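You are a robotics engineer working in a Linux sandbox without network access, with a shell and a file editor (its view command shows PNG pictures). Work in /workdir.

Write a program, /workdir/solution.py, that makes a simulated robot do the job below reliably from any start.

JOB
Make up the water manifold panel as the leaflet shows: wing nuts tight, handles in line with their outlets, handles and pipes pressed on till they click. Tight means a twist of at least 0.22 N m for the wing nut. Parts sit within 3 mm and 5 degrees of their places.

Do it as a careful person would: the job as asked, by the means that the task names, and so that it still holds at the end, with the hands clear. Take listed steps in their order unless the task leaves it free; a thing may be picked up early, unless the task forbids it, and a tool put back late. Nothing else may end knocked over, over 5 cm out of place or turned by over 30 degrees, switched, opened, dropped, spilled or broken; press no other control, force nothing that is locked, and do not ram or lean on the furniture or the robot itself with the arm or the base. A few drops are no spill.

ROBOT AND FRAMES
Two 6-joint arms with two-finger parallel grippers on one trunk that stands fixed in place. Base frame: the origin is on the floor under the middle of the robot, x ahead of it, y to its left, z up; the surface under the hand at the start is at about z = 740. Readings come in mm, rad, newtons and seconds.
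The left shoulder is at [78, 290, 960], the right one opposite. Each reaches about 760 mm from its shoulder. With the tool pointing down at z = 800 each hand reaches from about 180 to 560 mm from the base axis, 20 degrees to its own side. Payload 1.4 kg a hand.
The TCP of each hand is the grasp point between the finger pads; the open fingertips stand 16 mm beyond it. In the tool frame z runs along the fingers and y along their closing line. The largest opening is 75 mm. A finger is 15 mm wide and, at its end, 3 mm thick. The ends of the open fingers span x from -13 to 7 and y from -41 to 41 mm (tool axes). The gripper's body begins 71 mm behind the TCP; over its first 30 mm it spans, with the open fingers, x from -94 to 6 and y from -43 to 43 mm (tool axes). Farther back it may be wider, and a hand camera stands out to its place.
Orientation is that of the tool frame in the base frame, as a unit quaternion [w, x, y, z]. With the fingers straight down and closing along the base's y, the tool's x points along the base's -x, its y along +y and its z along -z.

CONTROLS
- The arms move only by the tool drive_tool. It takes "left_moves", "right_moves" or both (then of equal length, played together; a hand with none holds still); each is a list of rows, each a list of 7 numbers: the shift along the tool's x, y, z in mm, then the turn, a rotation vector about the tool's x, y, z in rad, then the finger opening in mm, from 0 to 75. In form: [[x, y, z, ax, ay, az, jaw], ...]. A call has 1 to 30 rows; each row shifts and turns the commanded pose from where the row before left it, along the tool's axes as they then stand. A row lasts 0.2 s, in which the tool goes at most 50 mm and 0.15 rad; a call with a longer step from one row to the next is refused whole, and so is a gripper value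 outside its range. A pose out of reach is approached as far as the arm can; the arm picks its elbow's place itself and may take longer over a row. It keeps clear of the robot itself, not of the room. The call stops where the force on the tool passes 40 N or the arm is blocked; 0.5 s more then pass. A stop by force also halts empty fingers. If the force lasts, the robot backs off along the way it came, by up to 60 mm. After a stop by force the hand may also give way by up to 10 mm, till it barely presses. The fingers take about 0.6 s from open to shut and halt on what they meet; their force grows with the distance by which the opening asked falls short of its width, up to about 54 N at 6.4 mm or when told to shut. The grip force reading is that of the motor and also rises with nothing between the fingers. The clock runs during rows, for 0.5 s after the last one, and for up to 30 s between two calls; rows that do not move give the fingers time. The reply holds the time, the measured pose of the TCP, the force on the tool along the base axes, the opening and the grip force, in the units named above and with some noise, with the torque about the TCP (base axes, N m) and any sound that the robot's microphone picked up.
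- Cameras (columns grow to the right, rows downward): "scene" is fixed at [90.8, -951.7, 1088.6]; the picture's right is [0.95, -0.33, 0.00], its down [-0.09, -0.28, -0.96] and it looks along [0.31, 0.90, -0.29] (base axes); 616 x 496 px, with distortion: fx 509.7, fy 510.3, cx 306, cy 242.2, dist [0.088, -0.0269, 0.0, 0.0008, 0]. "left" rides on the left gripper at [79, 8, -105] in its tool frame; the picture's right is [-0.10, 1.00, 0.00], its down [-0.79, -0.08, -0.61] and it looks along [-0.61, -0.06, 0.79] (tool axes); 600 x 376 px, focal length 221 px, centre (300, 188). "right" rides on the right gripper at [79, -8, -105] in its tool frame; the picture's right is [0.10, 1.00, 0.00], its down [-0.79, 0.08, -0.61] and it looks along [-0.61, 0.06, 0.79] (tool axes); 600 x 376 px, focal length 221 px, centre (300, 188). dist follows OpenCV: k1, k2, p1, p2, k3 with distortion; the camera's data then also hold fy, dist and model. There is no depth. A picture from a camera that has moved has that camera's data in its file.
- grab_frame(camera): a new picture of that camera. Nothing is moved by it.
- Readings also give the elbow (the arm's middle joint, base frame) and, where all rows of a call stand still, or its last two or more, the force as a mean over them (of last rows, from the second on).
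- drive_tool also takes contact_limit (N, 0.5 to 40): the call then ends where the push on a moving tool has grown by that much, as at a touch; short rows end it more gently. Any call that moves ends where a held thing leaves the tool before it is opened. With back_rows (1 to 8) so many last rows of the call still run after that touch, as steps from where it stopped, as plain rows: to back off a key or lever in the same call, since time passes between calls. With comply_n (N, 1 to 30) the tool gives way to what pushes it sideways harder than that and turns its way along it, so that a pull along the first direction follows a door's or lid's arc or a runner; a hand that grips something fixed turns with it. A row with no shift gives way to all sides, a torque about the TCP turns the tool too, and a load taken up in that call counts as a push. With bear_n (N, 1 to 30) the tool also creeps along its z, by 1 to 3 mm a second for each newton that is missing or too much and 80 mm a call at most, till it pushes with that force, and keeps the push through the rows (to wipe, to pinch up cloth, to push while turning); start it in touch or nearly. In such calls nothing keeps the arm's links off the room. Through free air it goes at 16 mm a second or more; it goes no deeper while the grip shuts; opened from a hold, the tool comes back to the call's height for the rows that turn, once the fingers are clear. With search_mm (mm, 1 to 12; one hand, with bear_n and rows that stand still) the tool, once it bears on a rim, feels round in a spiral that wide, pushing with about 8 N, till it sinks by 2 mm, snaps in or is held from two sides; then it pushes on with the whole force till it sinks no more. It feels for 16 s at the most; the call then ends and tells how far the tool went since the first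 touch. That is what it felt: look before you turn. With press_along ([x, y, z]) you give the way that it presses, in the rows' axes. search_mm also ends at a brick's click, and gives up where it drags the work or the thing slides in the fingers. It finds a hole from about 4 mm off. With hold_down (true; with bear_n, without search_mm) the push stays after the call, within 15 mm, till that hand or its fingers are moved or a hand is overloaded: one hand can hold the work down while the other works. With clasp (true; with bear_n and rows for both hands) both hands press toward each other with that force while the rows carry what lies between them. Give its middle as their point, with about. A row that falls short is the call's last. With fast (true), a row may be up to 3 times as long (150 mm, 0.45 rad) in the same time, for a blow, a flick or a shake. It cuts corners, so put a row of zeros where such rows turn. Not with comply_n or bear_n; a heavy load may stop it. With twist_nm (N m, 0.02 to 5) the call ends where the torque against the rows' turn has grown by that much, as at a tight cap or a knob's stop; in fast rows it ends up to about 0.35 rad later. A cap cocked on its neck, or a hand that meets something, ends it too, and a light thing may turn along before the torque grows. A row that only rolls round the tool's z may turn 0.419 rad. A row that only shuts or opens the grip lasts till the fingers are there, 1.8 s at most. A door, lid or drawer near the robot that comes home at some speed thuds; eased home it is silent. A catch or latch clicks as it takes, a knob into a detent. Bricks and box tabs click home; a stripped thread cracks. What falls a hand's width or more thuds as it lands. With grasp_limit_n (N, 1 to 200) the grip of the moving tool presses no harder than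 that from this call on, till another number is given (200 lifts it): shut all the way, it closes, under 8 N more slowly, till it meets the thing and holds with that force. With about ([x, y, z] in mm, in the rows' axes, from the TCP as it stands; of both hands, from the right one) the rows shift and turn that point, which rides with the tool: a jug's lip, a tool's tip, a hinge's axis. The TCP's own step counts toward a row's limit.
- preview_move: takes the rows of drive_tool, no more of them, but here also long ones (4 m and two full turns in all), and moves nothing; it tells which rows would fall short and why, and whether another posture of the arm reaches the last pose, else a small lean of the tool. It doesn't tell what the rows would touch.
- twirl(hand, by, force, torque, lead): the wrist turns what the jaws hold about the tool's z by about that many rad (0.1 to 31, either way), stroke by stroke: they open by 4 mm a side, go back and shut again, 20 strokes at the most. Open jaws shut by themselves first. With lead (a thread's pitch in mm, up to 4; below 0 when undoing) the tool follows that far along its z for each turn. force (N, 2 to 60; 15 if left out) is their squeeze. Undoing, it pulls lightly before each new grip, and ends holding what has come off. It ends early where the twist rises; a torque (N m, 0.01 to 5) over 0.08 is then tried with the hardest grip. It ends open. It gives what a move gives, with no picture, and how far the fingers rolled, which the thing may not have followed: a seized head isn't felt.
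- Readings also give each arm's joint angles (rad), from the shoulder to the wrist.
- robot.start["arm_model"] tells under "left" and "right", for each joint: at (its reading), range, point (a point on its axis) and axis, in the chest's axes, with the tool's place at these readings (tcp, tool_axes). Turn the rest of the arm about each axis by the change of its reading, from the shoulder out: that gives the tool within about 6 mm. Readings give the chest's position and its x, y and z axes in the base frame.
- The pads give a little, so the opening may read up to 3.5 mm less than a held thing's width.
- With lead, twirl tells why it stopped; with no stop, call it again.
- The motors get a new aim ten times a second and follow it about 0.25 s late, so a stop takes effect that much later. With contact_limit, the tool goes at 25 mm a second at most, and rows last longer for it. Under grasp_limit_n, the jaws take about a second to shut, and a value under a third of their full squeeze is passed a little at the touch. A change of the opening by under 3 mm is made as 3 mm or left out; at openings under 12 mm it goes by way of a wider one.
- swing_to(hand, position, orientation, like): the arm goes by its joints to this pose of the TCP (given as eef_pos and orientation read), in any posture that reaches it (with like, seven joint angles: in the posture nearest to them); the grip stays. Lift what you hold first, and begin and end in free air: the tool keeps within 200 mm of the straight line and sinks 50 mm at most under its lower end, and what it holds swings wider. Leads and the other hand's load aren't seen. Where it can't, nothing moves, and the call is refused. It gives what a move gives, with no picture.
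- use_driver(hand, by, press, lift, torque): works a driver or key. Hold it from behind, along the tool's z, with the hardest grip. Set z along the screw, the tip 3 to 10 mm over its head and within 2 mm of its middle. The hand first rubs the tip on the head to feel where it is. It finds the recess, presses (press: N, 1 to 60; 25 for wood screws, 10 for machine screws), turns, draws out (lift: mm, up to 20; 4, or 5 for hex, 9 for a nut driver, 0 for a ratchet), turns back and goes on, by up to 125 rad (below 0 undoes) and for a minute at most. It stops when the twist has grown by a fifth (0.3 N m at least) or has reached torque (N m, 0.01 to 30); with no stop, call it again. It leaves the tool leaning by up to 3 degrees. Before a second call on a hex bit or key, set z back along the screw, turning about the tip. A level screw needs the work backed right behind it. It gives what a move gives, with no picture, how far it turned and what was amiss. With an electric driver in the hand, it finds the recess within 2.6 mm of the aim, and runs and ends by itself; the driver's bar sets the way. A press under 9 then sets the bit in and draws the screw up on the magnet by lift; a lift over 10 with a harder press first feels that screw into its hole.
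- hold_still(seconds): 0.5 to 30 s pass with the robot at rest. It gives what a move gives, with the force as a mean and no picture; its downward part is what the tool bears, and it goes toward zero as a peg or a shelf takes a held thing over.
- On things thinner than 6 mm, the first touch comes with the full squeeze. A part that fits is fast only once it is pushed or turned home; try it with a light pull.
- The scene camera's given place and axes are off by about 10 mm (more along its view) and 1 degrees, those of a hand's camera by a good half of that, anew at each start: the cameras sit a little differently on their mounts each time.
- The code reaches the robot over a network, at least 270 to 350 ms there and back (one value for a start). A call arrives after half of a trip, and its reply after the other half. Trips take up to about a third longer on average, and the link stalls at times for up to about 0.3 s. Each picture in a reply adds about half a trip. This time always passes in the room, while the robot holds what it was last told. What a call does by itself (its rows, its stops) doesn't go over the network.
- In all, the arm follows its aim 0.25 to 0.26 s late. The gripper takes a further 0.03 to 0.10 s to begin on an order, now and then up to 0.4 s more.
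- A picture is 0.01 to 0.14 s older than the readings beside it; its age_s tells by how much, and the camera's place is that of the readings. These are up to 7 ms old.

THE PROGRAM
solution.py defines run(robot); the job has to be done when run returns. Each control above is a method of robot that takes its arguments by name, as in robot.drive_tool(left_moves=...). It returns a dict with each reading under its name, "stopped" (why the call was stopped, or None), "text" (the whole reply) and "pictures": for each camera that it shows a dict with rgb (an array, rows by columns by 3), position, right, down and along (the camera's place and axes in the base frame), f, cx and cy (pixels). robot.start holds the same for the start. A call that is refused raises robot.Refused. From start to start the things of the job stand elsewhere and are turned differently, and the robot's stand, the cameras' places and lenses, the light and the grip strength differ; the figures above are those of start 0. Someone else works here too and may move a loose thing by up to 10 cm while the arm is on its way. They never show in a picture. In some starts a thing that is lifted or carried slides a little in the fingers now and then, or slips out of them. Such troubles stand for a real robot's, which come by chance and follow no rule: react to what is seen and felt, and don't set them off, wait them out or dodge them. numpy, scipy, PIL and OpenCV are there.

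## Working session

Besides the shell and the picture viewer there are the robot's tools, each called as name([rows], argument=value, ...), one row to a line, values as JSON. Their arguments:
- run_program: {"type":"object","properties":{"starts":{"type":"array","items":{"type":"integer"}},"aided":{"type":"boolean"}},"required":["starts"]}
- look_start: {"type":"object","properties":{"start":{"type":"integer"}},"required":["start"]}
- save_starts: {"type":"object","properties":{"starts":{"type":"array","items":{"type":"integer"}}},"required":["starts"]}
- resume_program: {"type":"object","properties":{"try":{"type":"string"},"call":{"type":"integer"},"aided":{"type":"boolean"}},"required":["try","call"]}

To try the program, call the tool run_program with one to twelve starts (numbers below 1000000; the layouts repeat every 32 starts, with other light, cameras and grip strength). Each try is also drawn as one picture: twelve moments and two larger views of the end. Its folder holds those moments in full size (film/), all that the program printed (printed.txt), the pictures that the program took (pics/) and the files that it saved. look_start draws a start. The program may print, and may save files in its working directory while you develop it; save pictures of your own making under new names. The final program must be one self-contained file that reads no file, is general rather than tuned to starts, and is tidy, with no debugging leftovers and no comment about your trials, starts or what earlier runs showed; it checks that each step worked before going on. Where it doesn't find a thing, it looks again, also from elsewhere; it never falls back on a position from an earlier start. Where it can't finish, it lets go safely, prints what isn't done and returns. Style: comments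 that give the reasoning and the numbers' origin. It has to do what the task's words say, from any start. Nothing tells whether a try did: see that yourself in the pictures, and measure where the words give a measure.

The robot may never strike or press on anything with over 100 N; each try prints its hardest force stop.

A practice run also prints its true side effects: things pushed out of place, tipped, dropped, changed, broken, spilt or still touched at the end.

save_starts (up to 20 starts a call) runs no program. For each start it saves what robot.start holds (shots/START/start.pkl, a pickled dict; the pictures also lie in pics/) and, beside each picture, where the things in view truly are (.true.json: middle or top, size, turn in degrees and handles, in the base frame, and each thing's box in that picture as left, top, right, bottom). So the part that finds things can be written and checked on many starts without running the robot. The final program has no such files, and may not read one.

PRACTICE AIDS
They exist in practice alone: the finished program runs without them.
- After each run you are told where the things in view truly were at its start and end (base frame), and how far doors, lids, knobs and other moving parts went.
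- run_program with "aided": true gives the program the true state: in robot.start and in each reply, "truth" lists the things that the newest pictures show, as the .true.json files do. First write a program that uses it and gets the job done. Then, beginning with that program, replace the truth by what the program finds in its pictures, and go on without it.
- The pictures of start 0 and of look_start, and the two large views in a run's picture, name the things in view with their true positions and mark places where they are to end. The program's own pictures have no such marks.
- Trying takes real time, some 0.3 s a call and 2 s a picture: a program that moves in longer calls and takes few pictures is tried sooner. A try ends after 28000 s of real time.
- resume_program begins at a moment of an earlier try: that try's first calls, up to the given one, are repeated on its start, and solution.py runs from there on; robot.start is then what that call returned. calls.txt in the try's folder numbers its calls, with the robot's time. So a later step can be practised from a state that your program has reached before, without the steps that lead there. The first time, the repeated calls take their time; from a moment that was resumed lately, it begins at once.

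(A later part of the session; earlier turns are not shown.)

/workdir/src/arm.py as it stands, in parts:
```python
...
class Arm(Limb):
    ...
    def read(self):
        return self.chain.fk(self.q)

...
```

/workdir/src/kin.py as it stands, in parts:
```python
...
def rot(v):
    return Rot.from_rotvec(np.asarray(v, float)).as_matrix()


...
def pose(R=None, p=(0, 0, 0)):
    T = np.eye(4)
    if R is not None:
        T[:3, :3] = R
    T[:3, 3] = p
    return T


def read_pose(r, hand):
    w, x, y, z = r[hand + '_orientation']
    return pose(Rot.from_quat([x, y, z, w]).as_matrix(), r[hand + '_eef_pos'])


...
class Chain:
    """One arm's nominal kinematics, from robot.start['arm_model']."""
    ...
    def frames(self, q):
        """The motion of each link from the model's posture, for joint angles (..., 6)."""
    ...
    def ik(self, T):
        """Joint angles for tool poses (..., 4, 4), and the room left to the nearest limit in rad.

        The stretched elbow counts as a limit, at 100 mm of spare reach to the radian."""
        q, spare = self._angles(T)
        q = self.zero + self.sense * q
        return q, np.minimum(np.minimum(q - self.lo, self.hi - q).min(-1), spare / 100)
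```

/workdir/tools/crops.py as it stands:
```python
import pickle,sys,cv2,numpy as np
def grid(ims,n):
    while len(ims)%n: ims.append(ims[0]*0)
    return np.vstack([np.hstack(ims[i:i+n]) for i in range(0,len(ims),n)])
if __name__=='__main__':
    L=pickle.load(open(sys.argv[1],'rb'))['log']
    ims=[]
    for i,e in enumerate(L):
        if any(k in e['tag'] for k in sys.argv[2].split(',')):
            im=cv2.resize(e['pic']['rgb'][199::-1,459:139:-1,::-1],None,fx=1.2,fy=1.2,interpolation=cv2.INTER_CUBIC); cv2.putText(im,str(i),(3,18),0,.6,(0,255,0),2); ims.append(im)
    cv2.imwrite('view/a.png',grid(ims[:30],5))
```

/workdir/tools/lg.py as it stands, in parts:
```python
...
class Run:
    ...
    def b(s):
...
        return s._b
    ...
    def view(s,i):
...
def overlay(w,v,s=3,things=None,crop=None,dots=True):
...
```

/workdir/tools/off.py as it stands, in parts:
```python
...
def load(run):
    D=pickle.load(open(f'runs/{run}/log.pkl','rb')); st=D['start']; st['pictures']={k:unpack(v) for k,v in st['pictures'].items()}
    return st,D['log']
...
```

```bash
cd /workdir; cat runs/019_start0/trace.txt; cat tools/lg.py; ls runs/019_start0; cat tools/work_old.txt | sed -n '/def spots/,$p'
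```

```text
[7 21s] look 0 l pan 0.89
[9 25s] look 1 l pan 0.89
[12 30s] look 2 l pan 0.79
[14 33s] look 3 l pan 0.92
[18 39s] look 4 l pan 0.91 tra 0.74
[20 41s] look 5 l pan 0.89 tra 0.81 fin 0.35
[22 44s] look 6 l pan 0.92 tra 0.83
[24 47s] look 7 l pan 0.75 tra 0.66
[26 50s] look 8 l pan 0.89 tra 0.77
[39 68s] look 9 r pan 0.96
[41 71s] look 10 r pan 0.84
[44 76s] look 11 r pan 0.86
[46 78s] look 12 r pan 0.88
[48 81s] look 13 r pan 0.88 tra 0.97
[50 84s] look 14 r pan 0.96 tra 0.86 fin 0.22
[52 86s] look 15 r pan 0.82 tra 0.85
[54 89s] look 16 r pan 0.86 tra 0.90 fin 0.44
[56 92s] look 17 r pan 0.92 tra 0.89 fin 0.44
[56 100s] search hot manifold [ 470. -340.  774.] -> [ 483. -360.  780.] tilt 0 0.58
[56 110s] search cold manifold [478.  60. 774.] -> [484.  87. 780.] tilt 0 0.56
[56 111s] search red pipe [448. 210. 809.] -> [448. 210. 799.] tilt 0 0.11
[56 111s] search blue pipe [448. 210. 809.] -> [448. 209. 799.] tilt 0 0.43
[56 111s] search red pipe [ 447. -482.  809.] -> [ 446. -482.  799.] tilt 0 0.33
[56 112s] search blue pipe [ 447. -482.  809.] -> [ 446. -482.  799.] tilt 0 0.07
[56 112s] search red pipe [508. 210. 809.] -> [508. 210. 799.] tilt 0 0.11
[56 112s] search blue pipe [508. 210. 809.] -> [508. 210. 799.] tilt 0 0.45
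[56 112s] search red pipe [ 507. -482.  809.] -> [ 506. -482.  799.] tilt 0 0.26
[56 113s] search blue pipe [ 507. -482.  809.] -> [ 506. -482.  799.] tilt 0 0.06
[56 113s] search red pipe [568. 210. 809.] -> [574. 211. 799.] tilt 0 0.10
[56 113s] search blue pipe [568. 210. 809.] -> [569. 210. 799.] tilt 0 0.47
[56 114s] search red pipe [ 567. -482.  809.] -> [ 567. -482.  799.] tilt 0 0.28
[56 117s] search red pipe [ 590. -492.  769.] -> [ 594. -490.  786.] tilt 27 0.21
[56 118s] search red pipe [ 238. -400.  755.] -> [ 255. -418.  748.] tilt 90 0.20
[56 119s] search red pipe [ 334. -440.  769.] -> [ 356. -435.  762.] tilt 90 0.25
[56 120s] search red pipe [ 514. -488.  789.] -> [ 504. -480.  819.] tilt 2 0.23
[56 121s] search red pipe [ 438. -488.  789.] -> [ 450. -479.  817.] tilt 0 0.25
[56 122s] search red pipe [ 290. -496.  769.] -> [ 286. -484.  767.] tilt 108 0.21
[56 123s] search red pipe [ 434. -404.  821.] -> [ 439. -401.  843.] tilt 15 0.30
[56 124s] search red pipe [ 526. -404.  821.] -> [ 514. -393.  845.] tilt 148 0.23
[56 126s] search red handle [ 234. -396.  747.] -> [ 237. -399.  749.] tilt 180 0.54
[56 127s] search red handle [ 330. -440.  761.] -> [ 331. -439.  763.] tilt 0 0.62
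[56 128s] search red handle [ 514. -492.  781.] -> [ 514. -484.  790.] tilt 99 0.38
[56 129s] search red handle [ 438. -488.  781.] -> [ 441. -486.  782.] tilt 98 0.38
[56 129s] search red handle [ 602. -496.  761.] -> [ 595. -491.  768.] tilt 91 0.35
[56 130s] search red handle [ 290. -496.  761.] -> [ 288. -496.  762.] tilt 0 0.52
[56 131s] search blue handle [306. 120. 761.] -> [306. 118. 763.] tilt 0 0.56
[56 132s] search blue handle [267. 204. 747.] -> [268. 205. 748.] tilt 87 0.61
[56 132s] search blue handle [270. -12. 747.] -> [269. -10. 748.] tilt 87 0.53
[56 133s] search clamp bar [371. 196. 772.] -> [380. 195. 760.] tilt 180 0.65
[56 133s] search clamp bar [ 378. -464.  772.] -> [ 379. -467.  760.] tilt 180 0.72
[56 134s] search wing nut [ 326. -352.  761.] -> [ 327. -355.  763.] tilt 90 0.68
[56 135s] search wing nut [331. 212. 761.] -> [332. 209. 763.] tilt 90 0.68
[56 135s] MARK survey
[58 146s] look 18 r pan 0.90 tra 0.87
[60 149s] look 19 r pan 0.90 tra 0.84
[60 149s] search red handle [ 237. -399.  749.] -> [ 237. -400.  748.] tilt 180 0.51
[62 152s] look 20 r pan 0.92 tra 0.83 fin 0.44
[64 155s] look 21 r pan 0.94 tra 0.81
[64 156s] search red handle [ 331. -439.  763.] -> [ 332. -439.  763.] tilt 0 0.63
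[66 158s] look 22 r pan 0.72 tra 0.83
[68 162s] look 23 r pan 0.84 tra 0.90
[68 162s] search red handle [ 288. -496.  762.] -> [ 288. -496.  763.] tilt 0 0.61
[70 166s] look 24 r pan 0.85 tra 0.81
[72 169s] look 25 r pan 0.90 tra 0.78
[72 169s] search wing nut [ 326. -355.  762.] -> [ 326. -355.  762.] tilt 90 0.70
import sys,os,glob,json; os.chdir('/workdir'); sys.path.insert(0,'tools')
for f in 'head kin solid shapes world find space arm plan work job'.split():
    if os.path.exists(f'src/{f}.py'): exec(compile(open(f'src/{f}.py').read(),f'src/{f}.py','exec'))
exec(open('exp/debug.py').read())
from crops import grid
def say(*a): print(*a)
class Run:
    def __init__(s,name):
        s.dir=(glob.glob(f'runs/{name}')+glob.glob(f'runs/{name}*'))[0]; s.L=pickle.load(open(s.dir+'/log.pkl','rb')); s.start=s.L['start']; s._b=None
        s.pics=[c[0] for c in s.L['calls'] if c[1]=='grab_frame']; s.files=sorted((f for f in glob.glob(s.dir+'/pics/*.png') if not os.path.basename(f).startswith('000')),key=lambda f:int(os.path.basename(f).split('_')[0]))[-len(s.pics):]
    @property
    def b(s):
        if s._b is None: s._b=globals().get('Job',Lookout)(s)
        return s._b
    def picture(s,call):
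        f=s.files[s.pics.index(call)]; p=json.load(open(f[:-4]+'.json')); p['rgb']=cv2.imread(f)[...,::-1]; return p
    def view(s,i):
        e=s.L['views'][i]; import copy; restore(s.b,copy.deepcopy(e)); a=s.b.arms[e['hand']=='right']; v=View(a,s.picture(e['call'])); v.anchor(s.b.panel if s.b.tray.local is None else s.b.tray); return v
    def show(s,i,z=3,crop=(170,40,430,230),dots=True):
        v=s.view(i); im=overlay(s.b.world,v,z,crop=crop,dots=dots); cv2.putText(im,str(i),(3,18),0,.6,(255,255,0),2); return im
def overlay(w,v,s=3,things=None,crop=None,dots=True):
    things=things or [t for t in w.things() if t.name!='palm']
    e=Edges(v,things,3); im=cv2.resize(v.rgb[...,::-1],None,fx=s,fy=s,interpolation=cv2.INTER_CUBIC)
    im=(255*(im/255)**.75).astype('u1')
    if len(e.uv) and dots:
        o,sc=e.pick(np.zeros(len(e.uv)),np.ones(len(e.uv)))
        for u,a,b in zip(e.uv,o,sc): cv2.circle(im,tuple(((u+.5)*s).astype(int)),0 if s<3 else 1,(255,0,255) if abs(a)>1 else (0,255,0) if b>.3 else (0,255,255),-1)
    if crop: im=im[int(crop[1]*s):int(crop[3]*s),int(crop[0]*s):int(crop[2]*s)]
    return im[::-1,::-1].copy()
if __name__=='__main__':
    r=Run(sys.argv[1]); I=eval(sys.argv[2]); k=eval('dict(%s)'%(sys.argv[3] if len(sys.argv)>3 else '')); n=k.pop('n',2)
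    cv2.imwrite('view/a.png',grid([r.show(i,**k) for i in I],n))
calls.txt
film
film.png
log.pkl
mark_survey.pkl
pics
printed.txt
solution.py
trace.txt
    def spots(self, part):
        """Free places on the mat to set a part down: one handy for each arm, and those that both reach best."""
        relief = Relief(self.standing([part]), self.tray.T)
        level = (abs(relief.height - self.tray.T[2, 3]) < 3).astype('u1')
        p = carry(self.tray.T, np.mgrid[-150:151:10, -380:381:10, 0:1].reshape(3, -1).T)
        free = cv2.distanceTransform(level, cv2.DIST_L2, 3).ravel()[relief.cells(p)] - part.shape.radius
        far = np.array([np.linalg.norm((p - arm.chain.point[0])[:, :2], axis=1) for arm in self.arms])
        spots = []
        for awkward in (*abs(far - 360), far.max(0) - 400):
            cost = awkward / 100 + 20 / free.clip(0.01)
            if free.max() > 8 and all(np.linalg.norm(p[cost.argmin()] - spot) > 40 for spot in spots):
                spots.append(p[cost.argmin()])
        return spots

    def route(self, part, goals, goal_costs):
        reliefs = {arm: Relief(self.standing([part]), self.tray.T, arm.other.parked) for arm in self.arms}
        options = {arm: picks(arm, Relief(self.standing(), self.tray.T, arm.other.parked), part) for arm in self.arms}
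        return Route(part, options, reliefs, goals, goal_costs, self.spots(part))

    def take(self, route, rise=30):
        part, arm, G = route.part, route.arm, route.pick
        width = part.kind.width[route.way]
        self.use(arm)
        arm.jaw = route.opening
        arm.go(backed(part.T @ G, 35), self.relief(arm))
        part.loosen(spread(Z, 0.02, 0.01, 0.7, 0.3))
        self.look(arm)
        arm.settle(backed(part.T @ G, 17))
        self.look(arm)
        arm.settle(part.T @ G, 0.5, 5)
        # The jaws centre the part and square it to their pads; the rest of its pose stays as it was.
        G = route.grip
        off = inv(arm.T) @ part.T @ G
        step = np.r_[rotvec(off[:3, :3]), off[:3, 3]] * [0, 1, 0, 1, 0, 1]
        say('at grip', err(arm.T, part.T @ route.pick)); arm.grip(0)
        if not -4 < arm.opening - width < 2:
            raise Trouble('the grip on the %s reads %.1f mm' % (part.name, arm.opening))
        A = adjoint(G)
        part.put(arm.T @ nudge(step) @ inv(G), A @ np.diag(np.array([0.025, 0.025, 0.04, 0.7, 0.4, 0.7]) ** 2) @ A.T, arm)
        arm.held, arm.load = part, part.kind.mass
        arm.line(moved(arm.T, rise * UP), 8, 2)
        self.look(arm)

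    def lower(self, arm, goal, heights, looks=()):
        """Lowers the held part step by step over its goal; goal() is that pose's newest estimate.

        The joints trail steadily as long as they keep turning one way, so each step down corrects the last."""
        for height in heights:
            arm.line(moved(goal() @ inv(arm.held.local), height * UP), 6, 2)
            if height in looks:
                self.look(arm)

    def let_go(self, arm, T, carrier, cov):
        part = arm.held
        arm.grip(arm.opening + 2 * Kind.CLEAR)
        part.put(T, cov, carrier)
        arm.held, arm.load = None, 0
        arm.line(backed(arm.T, 35), 9, 2)
        return self.look(arm)

    def set_down(self, arm, target, settled):
        """Puts the held part on the mat."""
        target, settled = inv(self.tray.T) @ [target, settled]
        arm.go(moved(self.tray.T @ target @ inv(arm.held.local), 25 * UP), self.relief(arm))
        self.look(arm)
        self.lower(arm, lambda: self.tray.T @ target, (8, 0))
        self.let_go(arm, self.tray.T @ settled, None, spread(settled[2, :3], 0.1, 0.02, 3, 0.5))

    def bring(self, part, goals, goal_costs):
        """Gets the part into a hand that can put it at one of the goals, and returns that last stage."""
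        for _ in range(6):
            route = self.route(part, self.panel.T @ goals, goal_costs)
            if route.cost >= NEVER:
                raise Trouble('I find no way to grip and fit the %s' % part.name)
            self.take(route)
            if route.goal is not None:
                return route
            self.set_down(route.arm, route.target, route.settled)
        raise Trouble('the %s does not stay as I set it down' % part.name)
```

```bash
cd /workdir && for s in 5 15 13; do echo == $s; grep -v "look" runs/019_start$s/trace.txt | cut -d']' -f2- | sed 's/search //' ; grep look runs/019_start$s/trace.txt | cut -d']' -f2- | sed 's/ look//' | tr '\n' ';'; echo; done
```

```text
== 5
 hot manifold [ 517. -385.  774.] -> [ 534. -404.  779.] tilt 0 0.55
 cold manifold [510.  19. 774.] -> [527.  43. 780.] tilt 0 0.54
 red pipe [488. 165. 809.] -> [488. 165. 799.] tilt 0 0.11
 blue pipe [488. 165. 809.] -> [488. 164. 799.] tilt 0 0.41
 red pipe [ 500. -527.  809.] -> [ 500. -527.  799.] tilt 0 0.52
 red pipe [548. 166. 809.] -> [548. 165. 799.] tilt 0 0.13
 blue pipe [548. 166. 809.] -> [548. 165. 799.] tilt 0 0.45
 red pipe [ 560. -526.  809.] -> [ 560. -526.  799.] tilt 0 0.50
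 red pipe [608. 167. 809.] -> [614. 165. 798.] tilt 0 0.03
 blue pipe [608. 167. 809.] -> [609. 166. 799.] tilt 0 0.21
 red pipe [ 620. -525.  809.] -> [ 621. -525.  799.] tilt 0 0.51
 blue pipe [386.   5. 769.] -> [367.  12. 801.] tilt 157 0.20
 blue pipe [356. 109. 769.] -> [364. 108. 762.] tilt 90 0.22
 blue pipe [631. 157. 769.] -> [647. 156. 782.] tilt 90 0.20
 blue pipe [ 330. -216.  769.] -> [ 325. -195.  778.] tilt 120 0.25
 red handle [ 304. -368.  747.] -> [ 304. -368.  748.] tilt 88 0.42
 red handle [ 415. -506.  761.] -> [ 416. -508.  763.] tilt 0 0.59
 red handle [ 364. -363.  761.] -> [ 364. -364.  763.] tilt 0 0.58
 blue handle [382.   1. 761.] -> [384.   3. 763.] tilt 0 0.55
 blue handle [356. 109. 761.] -> [356. 107. 762.] tilt 0 0.55
 blue handle [ 330. -216.  761.] -> [ 331. -215.  764.] tilt 0 0.57
 clamp bar [419. 146. 771.] -> [422. 149. 760.] tilt 0 0.72
 clamp bar [ 228. -130.  758.] -> [ 226. -146.  748.] tilt 90 0.26
 clamp bar [292. 140. 758.] -> [328. 144. 761.] tilt 13 0.32
 clamp bar [ 359. -515.  772.] -> [ 342. -513.  754.] tilt 36 0.37
 clamp bar [ 411. -306.  790.] -> [ 383. -285.  788.] tilt 89 0.43
 wing nut [359. 177. 760.] -> [358. 173. 764.] tilt 0 0.68
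 wing nut [ 411. -302.  779.] -> [ 415. -303.  774.] tilt 36 0.40
 wing nut [ 355. -511.  761.] -> [ 359. -513.  762.] tilt 90 0.69
 MARK survey
 red handle [ 304. -369.  747.] -> [ 303. -369.  747.] tilt 87 0.39
 red handle [ 416. -508.  763.] -> [ 415. -509.  763.] tilt 0 0.62
 red handle [ 364. -364.  763.] -> [ 364. -364.  763.] tilt 0 0.62
 wing nut [360. 173. 764.] -> [359. 173. 764.] tilt 0 0.71
 0 l pan 0.88 fin 0.44; 1 l pan 0.95; 2 l pan 0.88; 3 l pan 0.88 fin 0.44; 4 l pan 0.90 tra 0.77 fin 0.40; 5 l pan 0.90 tra 0.76 fin 0.34; 6 l tra 0.82; 7 l pan 0.83 tra 0.90; 8 l pan 0.94 tra 0.88; 9 r pan 0.82 fin 0.38; 10 r pan 0.86 fin 0.35; 11 r pan 0.94; 12 r pan 0.83; 13 r pan 0.90 tra 0.82; 14 r pan 0.95 tra 0.88 fin 0.27; 15 r tra 0.79; 16 r pan 0.87 tra 0.76 fin 0.43; 17 r pan 0.93 tra 0.88; 18 r pan 0.97 tra 0.90 clabar 0.29; 19 r pan 0.86 tra 0.80 clabar 0.04; 20 r pan 0.89 tra 0.94 clabar 0.23; 21 r tra 0.84; 22 r pan 0.89 tra 0.94 clabar 0.30; 23 r pan 0.90 tra 0.78 clabar 0.14; 24 l tra 0.83; 25 l tra 0.95;
== 15
 hot manifold [ 529. -346.  774.] -> [ 542. -365.  780.] tilt 0 0.56
 cold manifold [497.  61. 774.] -> [526.  80. 779.] tilt 0 0.60
 red pipe [484. 202. 809.] -> [484. 202. 799.] tilt 0 0.13
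 blue pipe [484. 202. 809.] -> [484. 202. 799.] tilt 0 0.40
 red pipe [ 512. -489.  809.] -> [ 512. -488.  799.] tilt 0 0.40
 red pipe [544. 205. 809.] -> [544. 205. 799.] tilt 0 0.12
 blue pipe [544. 205. 809.] -> [544. 204. 799.] tilt 0 0.43
 red pipe [ 571. -487.  809.] -> [ 572. -487.  799.] tilt 0 0.45
 red pipe [604. 207. 809.] -> [604. 207. 799.] tilt 0 0.12
 blue pipe [604. 207. 809.] -> [603. 208. 799.] tilt 0 0.42
 red pipe [ 631. -484.  809.] -> [ 633. -484.  799.] tilt 0 0.45
 red handle [ 366. -369.  761.] -> [ 367. -369.  763.] tilt 0 0.60
 red handle [ 525. -450.  761.] -> [ 523. -450.  762.] tilt 0 0.54
 red handle [ 547. -510.  761.] -> [ 549. -511.  763.] tilt 0 0.46
 blue handle [ 344. -121.  761.] -> [ 346. -120.  762.] tilt 0 0.54
 blue handle [376.  68. 761.] -> [378.  70. 763.] tilt 0 0.54
 blue handle [469. 164. 761.] -> [469. 166. 762.] tilt 0 0.54
 clamp bar [ 709. -247.  801.] -> [ 703. -249.  759.] tilt 154 0.58
 clamp bar [ 434. -482.  772.] -> [ 444. -476.  760.] tilt 0 0.64
 wing nut [ 372. -428.  761.] -> [ 370. -429.  763.] tilt 90 0.68
 wing nut [348. 187. 761.] -> [347. 186. 762.] tilt 90 0.67
 MARK survey
 red handle [ 368. -370.  763.] -> [ 368. -370.  763.] tilt 0 0.61
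 red handle [ 524. -451.  762.] -> [ 524. -451.  762.] tilt 0 0.59
 red handle [ 549. -511.  763.] -> [ 549. -512.  763.] tilt 0 0.53
 wing nut [ 369. -430.  762.] -> [ 369. -430.  762.] tilt 90 0.71
 0 l pan 0.82 fin 0.34; 1 l pan 0.92 fin 0.29; 2 l pan 0.84; 3 l pan 0.88; 4 l pan 0.85 tra 1.00; 5 l pan 0.92 tra 0.73; 6 l tra 0.72; 7 l pan 0.75 tra 0.64; 8 l pan 0.80 tra 0.90; 9 r pan 0.85 fin 0.42; 10 r pan 0.85 fin 0.18; 11 r pan 0.93; 12 r pan 0.85 fin 0.22; 13 r pan 0.92 tra 0.80; 14 r pan 0.95 tra 0.75 fin 0.39; 15 r pan 0.68 tra 0.74; 16 r pan 0.77 tra 0.75; 17 r pan 0.87 tra 0.72; 18 r pan 0.93 tra 0.67; 19 r pan 0.72 tra 0.86; 20 r pan 0.95 tra 0.83; 21 r pan 0.78 tra 0.90 redhan 0.31; 22 r tra 0.78 redhan 0.43; 23 r tra 0.87; 24 r pan 0.99 tra 0.87; 25 r pan 0.78 tra 0.82 clabar 0.26;
== 13
 hot manifold [ 571. -427.  774.] -> [ 584. -442.  779.] tilt 0 0.57
 cold manifold [576. -15. 774.] -> [577.   4. 779.] tilt 0 0.56
 red pipe [539. 126. 809.] -> [539. 126. 799.] tilt 0 0.11
 blue pipe [539. 126. 809.] -> [539. 126. 799.] tilt 0 0.38
 red pipe [ 550. -566.  809.] -> [ 550. -565.  799.] tilt 0 0.38
 blue pipe [ 550. -566.  809.] -> [ 550. -565.  799.] tilt 0 0.11
 red pipe [599. 127. 809.] -> [601. 127. 799.] tilt 0 0.11
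 blue pipe [599. 127. 809.] -> [599. 127. 799.] tilt 0 0.42
 red pipe [ 610. -565.  809.] -> [ 610. -565.  799.] tilt 0 0.41
 red pipe [659. 128. 809.] -> [657. 129. 799.] tilt 0 0.07
 blue pipe [659. 128. 809.] -> [659. 129. 799.] tilt 0 0.35
 red pipe [ 670. -564.  809.] -> [ 671. -564.  799.] tilt 0 0.54
 red pipe [ 569. -579.  769.] -> [ 566. -578.  818.] tilt 180 0.30
 red pipe [ 383. -478.  769.] -> [ 402. -459.  762.] tilt 90 0.30
 red pipe [ 365. -319.  755.] -> [ 358. -288.  761.] tilt 90 0.26
 red pipe [ 544. -484.  769.] -> [ 525. -459.  775.] tilt 92 0.40
 red pipe [ 608. -483.  769.] -> [ 627. -453.  772.] tilt 74 0.29
 blue pipe [558. 125. 769.] -> [539. 126. 820.] tilt 180 0.30
 blue pipe [407.  70. 769.] -> [380.  67. 763.] tilt 90 0.24
 blue pipe [376.  -6. 769.] -> [399.  -7. 763.] tilt 86 0.26
 blue pipe [746. 136. 755.] -> [739. 135. 761.] tilt 90 0.37
 blue pipe [ 368. -246.  755.] -> [ 368. -236.  764.] tilt 103 0.20
 blue pipe [ 754. -360.  800.] -> [ 753. -383.  794.] tilt 100 0.25
 red handle [ 361. -319.  747.] -> [ 364. -318.  754.] tilt 29 0.51
 red handle [ 423. -438.  761.] -> [ 422. -440.  763.] tilt 0 0.60
 red handle [ 383. -478.  761.] -> [ 382. -478.  763.] tilt 0 0.51
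 blue handle [407.  66. 761.] -> [406.  68. 762.] tilt 0 0.54
 blue handle [380.  -6. 761.] -> [375.  -6. 763.] tilt 0 0.54
 blue handle [554. 129. 781.] -> [543. 124. 791.] tilt 90 0.34
 blue handle [ 368. -242.  747.] -> [ 367. -244.  758.] tilt 42 0.51
 clamp bar [ 753. -348.  801.] -> [ 741. -358.  761.] tilt 150 0.60
 clamp bar [ 496. -528.  772.] -> [ 482. -551.  760.] tilt 180 0.55
 wing nut [434. 131. 761.] -> [431. 134. 762.] tilt 90 0.66
 wing nut [466. 111. 761.] -> [463. 102. 759.] tilt 22 0.49
 MARK survey
 red handle [ 364. -317.  753.] -> [ 364. -318.  754.] tilt 25 0.47
 red handle [ 422. -440.  763.] -> [ 422. -440.  762.] tilt 0 0.62
 red handle [ 381. -478.  762.] -> [ 382. -478.  762.] tilt 0 0.54
 wing nut [430. 134. 762.] -> [430. 134. 762.] tilt 90 0.74
 0 l pan 0.78; 1 l pan 0.84; 2 l pan 0.88 fin 0.38; 3 l pan 0.88; 4 l pan 0.73 tra 0.89; 5 l pan 0.78 tra 0.76; 6 l pan 0.69 tra 0.64 fin 0.22; 7 l pan 0.84 tra 0.81; 8 l pan 0.88 tra 0.70 fin 0.32; 9 r pan 0.92 fin 0.40; 10 r pan 0.93 fin 0.28; 11 r pan 0.95 fin 0.34; 12 r pan 0.88; 13 r pan 0.87 tra 0.85; 14 r pan 0.87 tra 0.70; 15 r pan 0.82 tra 0.77 fin 0.28; 16 r pan 0.92 tra 0.80; 17 r pan 0.90 tra 0.76; 18 r pan 0.72 tra 0.78; 19 r pan 0.92 tra 0.84; 20 r pan 0.89 tra 0.89 fin 0.34; 21 r pan 1.00 tra 0.77 clabar 0.32 fin 0.43; 22 r tra 0.66; 23 r pan 0.97 tra 0.80 clabar 0.19; 24 l pan 0.65 tra 0.62; 25 l tra 0.67;
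```

```bash
cd /workdir && OMP_NUM_THREADS=1 python3 tools/lg.py 019_start0 '[13,14,15,16,17,5]' 'z=1.3,crop=None,n=2,dots=False'
```

```text
(no output)
```

View /workdir/view/a.png

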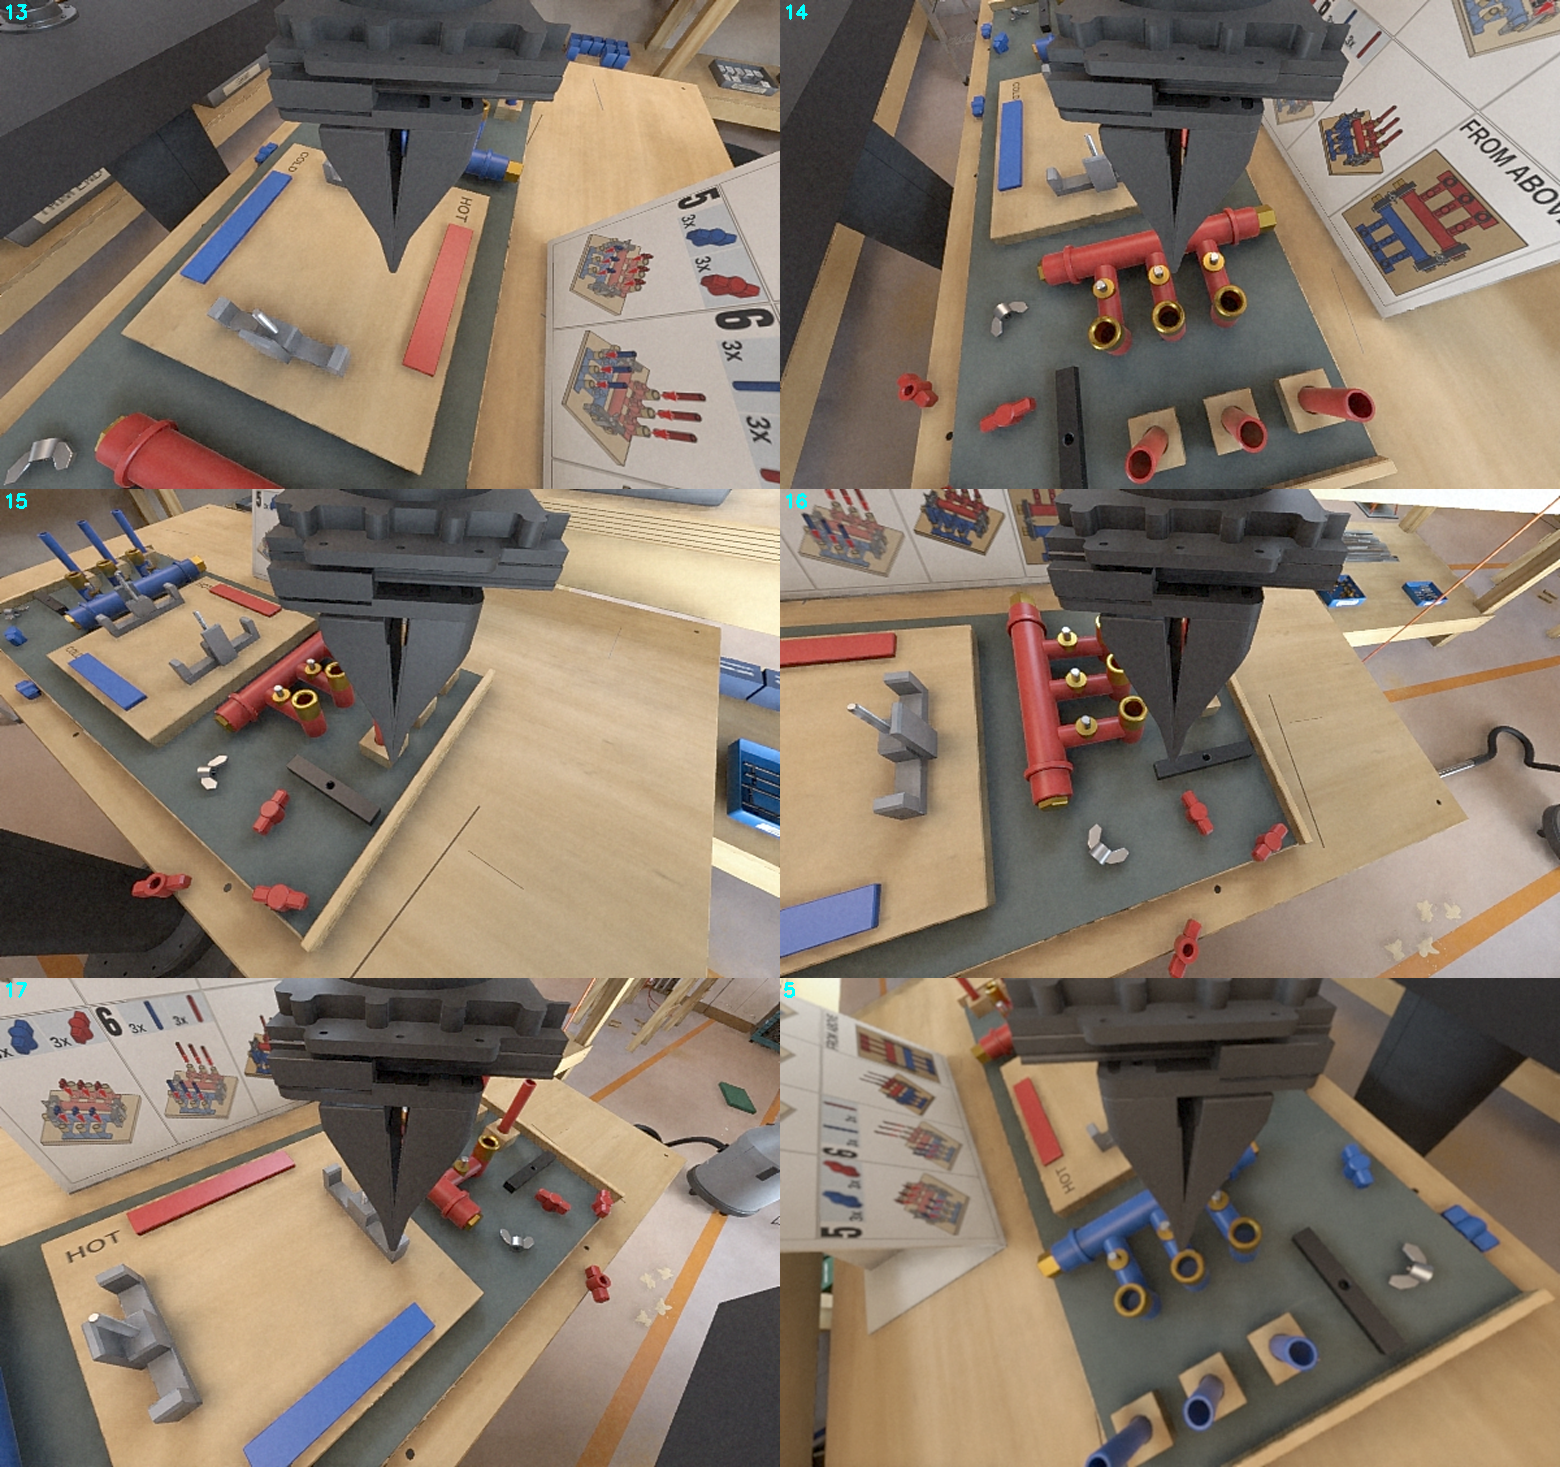

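```bash
cd /workdir && ls runs/018_start0 runs/016_start0; cat exp/e7.py exp/e9.py; python3 - <<'E'
import pickle
L=pickle.load(open('runs/018_start0/log.pkl','rb'))
print(L.keys(), len(L['calls']))
c=L['calls'][30]; print(c[0],c[1],{k:(v if 'moves' not in k else len(v)) for k,v in c[2].items()}); print(c[3].keys())
E
```

```text
runs/016_start0:
calls.txt
film
film.png
log.pkl
mark_snug.pkl
pics
printed.txt
solution.py
trace.txt

runs/018_start0:
calls.txt
film
film.png
log.pkl
mark_handle.pkl
mark_handle_in.pkl
mark_pipe.pkl
mark_pipe_in.pkl
mark_tight.pkl
pics
printed.txt
solution.py
trace.txt
def experiment(robot):
    b = resumed(robot, '/workdir/runs/015_start0/mark_snug.pkl'); arm = b.arms[1]; nut = b.nuts[0]; VERBOSE[0] = 1
    def see(tag):
        b.look(arm); say(tag, (inv(b.panel.T) @ nut.T)[:3, 3].round(1), truth(b, 'nut', nut.middle), arm.q[5].round(2))
    for i in range(7):
        G = pose(DOWN @ rot(Z * np.pi / 2), [0, 0, 14.5]) @ pose(None, [2, 0, -10.5])
        L = inv(b.panel.T) @ nut.T; N = b.panel.T @ pose(rot(UP * np.arctan2(L[1, 0], L[0, 0])), [0, -STUD_Y, L[2, 3]])
        T = min([N @ pose(rot(Z * a)) @ G for a in (0, np.pi)], key=lambda T: abs(arm.reading(T)[5] + 0.55))
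        d = arm.reading(T)[5] - arm.q[5]
        arm.drive([arm.aim @ pose(rot(Z * a)) for a in np.linspace(0, d, 10)[1:]], 1)
        arm.settle(T, 1, 1); arm.grip(0)
        T1 = arm.T.copy(); most = min(np.pi, 2.0 - arm.q[5])
        st = arm.drive([arm.aim @ pose(rot(Z * a), [0, 0, a * .3]) for a in np.linspace(0, most, 11)[1:]], 1, twist_nm=.12)
        if st: break
        turn = rotvec(arm.T[:3, :3] @ T1[:3, :3].T)[2]; turn = turn - 2 * np.pi if turn > 1 else turn
        arm.grip(50)
        nut.put(b.panel.T @ pose(rot(UP * (np.arctan2(L[1, 0], L[0, 0]) + turn)), [0, -STUD_Y, L[2, 3] - .5]), spread(Z, .1, .02, .5, 1), b.panel)
        see('stroke %d %.2f' % (i, turn))
    mark(b, 'snug')
    say(arm.reply['text'])
    for i in range(14):
        if arm.q[5] > 1.95: break
        arm.drive([arm.aim @ pose(rot(Z * .04))], 3); arm.picture(); say('q6 %.3f lead %.3f' % (arm.q[5], arm.chain.ik(arm.aim)[0][5] - arm.q[5]), truth(b, 'nut', nut.middle), truth(b, 'panel', nut.middle))
def costs(rise, most=9):
    return lambda arm, rel, T, o: pose_costs(arm, rel, T, o, rise) + NEVER * (lean_of(T) > most)
def over(b, r, height):
    seat = inv(b.panel.T) @ r.target; goal = lambda: b.panel.T @ seat; arm = r.arm
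    arm.go(moved(goal() @ inv(arm.held.local), height * UP), b.relief(arm)); b.look(arm); say('over', err(r.part.T, goal()))
    return arm, goal
def experiment(robot):
    b = resumed(robot, '/workdir/runs/016_start0/mark_snug.pkl'); NCALL[0] = 297; arm = b.arms[1]; nut = b.nuts[0]; VERBOSE[0] = 1
    for i in range(12):
        arm.drive([arm.aim @ pose(rot(Z * .2))], 2); arm.picture(); say('q6 %.3f' % arm.q[5], truth(b, 'nut', nut.middle), truth(b, 'panel', nut.middle))
        if 'crack' in arm.reply['text'] or arm.q[5] > 1.8: break
    arm.grip(50); arm.line(moved(arm.T, 50 * UP)); t = truth(b, 'nut', nut.middle)
    nut.put(pose(rot(UP * np.radians(t[1])), nut.T[:3, 3]), spread(Z, .1, .01, .3, .5), b.panel); b.look(arm); mark(b, 'tight'); VERBOSE[0] = 0
    def insert(part, word, seats, mouth, rise):
        b.inspect(arm, part.middle, 2)
        r = b.bring(part, np.array(seats), costs(rise)); a, goal = over(b, r, mouth + 22)
        def see(tag):
            b.look(a); say(tag, err(part.T, goal()), truth(b, word, part.middle), 'want', carry(goal(), part.shape.middle[None])[0].round(1))
        tgt = lambda h: moved(goal() @ inv(part.local), h * UP)
        a.settle(tgt(mouth + 12)); see('12'); a.settle(tgt(mouth + 6)); see('6'); a.settle(tgt(mouth + 1.5), .5); see('1.5'); mark(b, word)
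        VERBOSE[0] = 1
        a.settle(tgt(mouth - 6), .5, 3); see('-6')
        along = [float(x) for x in -a.read[2, :3]]
        for f in (6, 14, 22, 30):
            a.drive([], 6, bear_n=f, press_along=along); see('bear %d' % f)
            if 'click' in a.reply['text']: break
        VERBOSE[0] = 0
        b.let_go(a, part.T, b.panel, spread(Z, .04, .02, 1.2, 1)); say('left', err(part.T, goal()), truth(b, word, part.middle)); mark(b, word + '_in')
    insert(b.handles[RED][2], 'handle', [pose(None, [SEAT_X + STEM_X, y, SEAT_Z + STEM_FOOT]) for y in BRANCHES], STEM_TOP - STEM_FOOT, 25)
    insert(b.pipes[RED][0], 'pipe', [pose(None, [SEAT_X + SOCKET_X, y, SEAT_Z + SOCKET_TOP - 20]) for y in BRANCHES], 20, 35)
dict_keys(['views', 'calls', 'start']) 93
328 grab_frame {'camera': 'right'}
dict_keys(['stopped', 'text', 'taken', 'truth'])
```

```bash
cd /workdir && cat > /tmp/k.py <<'E'
exec(open('tools/lg.py').read().split("if __name__")[0])
L=pickle.load(open('runs/018_start0/log.pkl','rb')); ch=Chain(L['start'],'right')
rows=[]; aim=None; sync=False
for n,name,k,r in L['calls']:
    if name!='drive_tool' or 'right_moves' not in k: continue
    T=read_pose(r,'right'); q=ch.ik(T)[0]
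    if aim is None: aim=T; continue
    for row in k['right_moves']: aim=aim@pose(rot(row[3:6]),row[:3])
    F=np.array(r.get('right_mean force',r['right_force'])); M=np.array(r['right_ft_torque'])
    Fr=np.array(ch.frames(q)); p=np.einsum('jab,jb->ja',Fr[:,:3,:3],ch.point)+Fr[:,:3,3]; ax=np.einsum('jab,jb->ja',Fr[:,:3,:3],ch.axis)
    tau=(ax*(np.cross((T[:3,3]-p)/1000,F)+M)).sum(1)
    lead=ch.ik(aim)[0]-q
    print(n,[a for a in k if 'moves' not in a],F,'tau',tau.round(2),'lead',(lead*1000).round(0))
    rows.append((tau,lead))
E
OMP_NUM_THREADS=1 python3 /tmp/k.py | cut -c1-170 | tail -52
```

```text
300 [] [-8.97 -0.79  0.17] tau [ 0.95  1.09  2.93  2.32 -0.3  -0.38] lead [-1.  2. -2. -1.  3. 13.]
302 [] [-9.4  -0.23 -0.04] tau [ 1.29  1.1   2.95  2.29 -0.42 -0.51] lead [ 0.  1.  1. -3.  9. 18.]
304 [] [-2.79  0.85  1.31] tau [ 0.79 -0.22  0.52  0.66 -0.31 -0.2 ] lead [  2.   7.  -8.   3.  10. -17.]
306 [] [-0.81  2.56  2.3 ] tau [ 0.96 -0.84 -0.37  0.16 -0.34  0.18] lead [ -3.   8.  -9. -19.  47. -77.]
308 [] [4.44 1.66 3.08] tau [ 0.14 -1.67 -2.08 -1.   -0.16  0.23] lead [ -5.  10.  -9. -21.  46. -86.]
310 [] [6.5  1.7  4.61] tau [-0.09 -2.43 -3.01 -1.41 -0.21  0.37] lead [ -4.  10. -10. -24.  49. -94.]
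312 [] [6.22 1.07 4.11] tau [ 0.28 -2.   -2.64 -1.16 -0.12 -0.18] lead [ -4.  14. -17. -29.  48. -32.]
314 [] [6.02 1.23 4.72] tau [ 0.43 -2.37 -2.9  -1.28 -0.33 -0.25] lead [ -6.  11. -13. -26.  55. -22.]
316 [] [6.19 0.82 3.82] tau [ 0.36 -2.15 -2.92 -1.47 -0.24 -0.34] lead [ -8.  21. -27.  -4.  59. -15.]
318 [] [5.54 1.28 3.44] tau [ 0.54 -1.98 -2.71 -1.39 -0.25 -0.3 ] lead [ -9.  19. -24.  -5.  61. -14.]
320 [] [5.97 0.73 3.12] tau [ 0.2  -1.86 -2.78 -1.48 -0.24 -0.19] lead [-12.  22. -29.  -1.  60. -30.]
322 [] [-2.84  0.31  0.83] tau [ 0.42 -0.06  0.69  0.61 -0.15 -0.2 ] lead [-11.  16. -22. -11.  46. -70.]
323 [] [ 1.4  0.3 -2.5] tau [ 0.05  0.76  0.11 -0.43  0.08  0.01] lead [ -3.   4. -14. -15.  46. -66.]
325 [] [-0.46  0.7   2.59] tau [ 0.1  -0.7  -0.15  0.37 -0.11 -0.02] lead [  2.  43. -90. -16.  52. -82.]
327 [] [-3.36  1.69  1.45] tau [-0.14  0.08  1.04  0.96  0.02  0.12] lead [  10.   59. -132.   23.   25.  -70.]
329 [] [ 4.35 -1.8  -1.85] tau [ 0.04 -0.16 -1.49 -1.11 -0.01 -0.02] lead [ -6.  51. -92.   1.   0. -93.]
331 [] [-2.2  0.5  0.3] tau [-0.16  0.33  0.9   0.58  0.11  0.03] lead [  -8.   57. -104.   17.    4.  -83.]
333 [] [-3.4  1.6 -0.6] tau [-0.1   0.87  1.72  0.93  0.09  0.15] lead [  -6.   55. -107.   21.    4.  -82.]
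334 [] [-2.14  1.12 -0.18] tau [ 0.05  0.47  1.04  0.57 -0.04  0.03] lead [  -8.   54. -103.   18.    4.  -83.]
335 [] [ 0.39 -0.7  -3.54] tau [-0.1   0.81  0.34 -0.24  0.07 -0.08] lead [  -7.   54. -100.   14.    3.  -81.]
337 [] [-2.92 -0.85  0.27] tau [ 0.04  0.14  0.75  0.71 -0.02 -0.1 ] lead [  8.   4.   6. -15.  36. -61.]
339 [] [-9.1 -2.8 -0.2] tau [-0.18  1.04  2.72  2.3   0.09 -0.11] lead [  6.  -1.  14. -24.  29. -72.]
341 [] [-4.7 -1.6 -1.7] tau [-0.2   1.32  1.86  1.22  0.1  -0.05] lead [  5.  -5.  11. -28.  25. -77.]
343 [] [-3.1 -0.9 -0.6] tau [-0.    0.59  1.04  0.74  0.06 -0.09] lead [  6.  -3.  12. -25.  25. -77.]
345 [] [0.8 0.4 0.6] tau [ 0.14 -0.38 -0.42 -0.22 -0.06 -0.04] lead [  4.  -0.   3. -16.  29. -77.]
347 ['bear_n', 'press_along'] [2.88 0.72 5.93] tau [-0.01 -2.96 -2.32 -0.69  0.    0.02] lead [  3.   0. -15.   4.  28. -79.]
349 ['bear_n', 'press_along'] [ 3.26  0.72 14.46] tau [-0.08 -6.78 -4.52 -0.78 -0.04  0.06] lead [  3.  -1. -18.   9.  28. -79.]
351 ['bear_n', 'press_along'] [ 0.96  0.5  20.4 ] tau [ 0.1  -9.   -5.18 -0.14  0.03  0.02] lead [  4.   1. -31.  22.  25. -77.]
353 ['bear_n', 'press_along'] [-0.52  0.26 27.5 ] tau [  0.15 -11.89  -6.4    0.27  -0.04   0.03] lead [  5.  -2. -40.  26.  25. -78.]
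355 [] [-0.6   0.05  0.68] tau [ 0.12 -0.2   0.03  0.16 -0.04 -0.03] lead [  4.  11. -34.  24.  27. -77.]
356 [] [ 1.09  0.55 -3.49] tau [ 0.11  1.32  0.43 -0.36 -0.01  0.03] lead [  7. -39. -65.  84.  27. -74.]
358 [] [-9.58  0.81  0.12] tau [-0.78  1.2   2.62  2.11 -0.1   0.07] lead [  10.    5. -150.   92.   45.  -78.]
360 [] [0.21 0.55 2.05] tau [ 0.17 -0.77 -0.34  0.15 -0.16  0.17] lead [  24.   87. -313.  204.   -5.  -65.]
362 [] [-0.69 -0.09  2.83] tau [-0.19 -1.   -0.5   0.12 -0.05  0.07] lead [  19.   32. -195.  138.   13.  -72.]
364 [] [ 3.6 -1.6  0.3] tau [ 0.04 -0.57 -1.41 -0.94 -0.05 -0.1 ] lead [  15.   23. -197.  149.    1.  -65.]
366 [] [-0.2 -0.3 -1.1] tau [-0.14  0.5   0.34  0.09  0.1  -0.02] lead [  16.   19. -197.  147.    5.  -59.]
367 [] [-0.4   0.12 -0.37] tau [ 0.01  0.24  0.27  0.14 -0.01 -0.02] lead [  15.   19. -195.  147.    3.  -62.]
368 [] [ 1.01 -0.78 -3.39] tau [-0.13  1.21  0.46 -0.23  0.11 -0.05] lead [  18.   26. -208.  160.    3.  -61.]
370 [] [-1.06 -0.26  0.44] tau [ 0.07 -0.16  0.13  0.25 -0.04 -0.06] lead [  16.   12. -135.  111.   25.  -56.]
372 [] [ 3.6  1.2 -1.3] tau [ 0.17  0.51 -0.45 -0.79 -0.04  0.01] lead [  14.    4. -133.  106.   14.  -70.]
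374 [] [9.3 1.9 1.6] tau [-0.15 -1.2  -2.71 -2.29  0.07 -0.03] lead [  14.   -5. -120.  100.   15.  -70.]
376 [] [ 6.8  1.5 -0.2] tau [-0.06 -0.29 -1.66 -1.66  0.04 -0.01] lead [  13.   -5. -118.   99.   14.  -73.]
378 [] [-6.8 -0.6 -1.3] tau [ 0.48  1.03  2.1   1.69 -0.13  0.06] lead [  13.   -8. -100.   93.   17.  -71.]
380 ['bear_n', 'press_along'] [-0.2  -0.23  1.73] tau [-0.08 -0.73 -0.37  0.06  0.03 -0.01] lead [  11.  -11. -148.  139.   15.  -72.]
382 ['bear_n', 'press_along'] [-0.23 -0.08 12.03] tau [ 0.03 -5.47 -3.25 -0.26 -0.02 -0.03] lead [  11.   -7. -189.  185.   16.  -74.]
384 ['bear_n', 'press_along'] [-0.9  -0.26 21.7 ] tau [-0.01 -9.81 -5.72 -0.33 -0.04  0.01] lead [  12.   -5. -198.  196.   16.  -73.]
386 ['bear_n', 'press_along'] [-4.15 -0.93 26.79] tau [ -0.01 -11.88  -6.22   0.26  -0.05   0.07] lead [  13.   -6. -219.  213.   17.  -72.]
388 [] [-0.97 -0.01  0.32] tau [ 0.14 -0.04  0.2   0.25 -0.01 -0.03] lead [  13.    7. -206.  205.   17.  -73.]
389 [] [ 3.76  1.08 -2.12] tau [ 0.09  0.67 -0.48 -0.86 -0.   -0.01] lead [  13.  -15. -286.  286.   17.  -72.]
```

```bash
cd /workdir && cat > /tmp/v.py <<'E'
exec(open('tools/lg.py').read().split("if __name__")[0])
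ims=[]
for name,I in (('019_start15',[13,14,25]),('019_start5',[13,14,16])):
    r=Run(name)
    s=pickle.load(open(r.dir+'/mark_survey.pkl','rb'))
    for i in I:
        v=r.view(i); e=r.L['views'][i]; last=r.L['views'][-1]
        for t,d in zip(r.b.world.members,last['m']):
            if isinstance(t,Part): t.local=d['local']; t.carrier=r.b.tray
        ims.append(overlay(r.b.world,v,1.3,things=[p for p in r.b.bars+r.b.nuts if p.local is not None]))
cv2.imwrite('view/a.png',grid(ims,2))
E
OMP_NUM_THREADS=1 python3 /tmp/v.py
```

```text
(no output)
```

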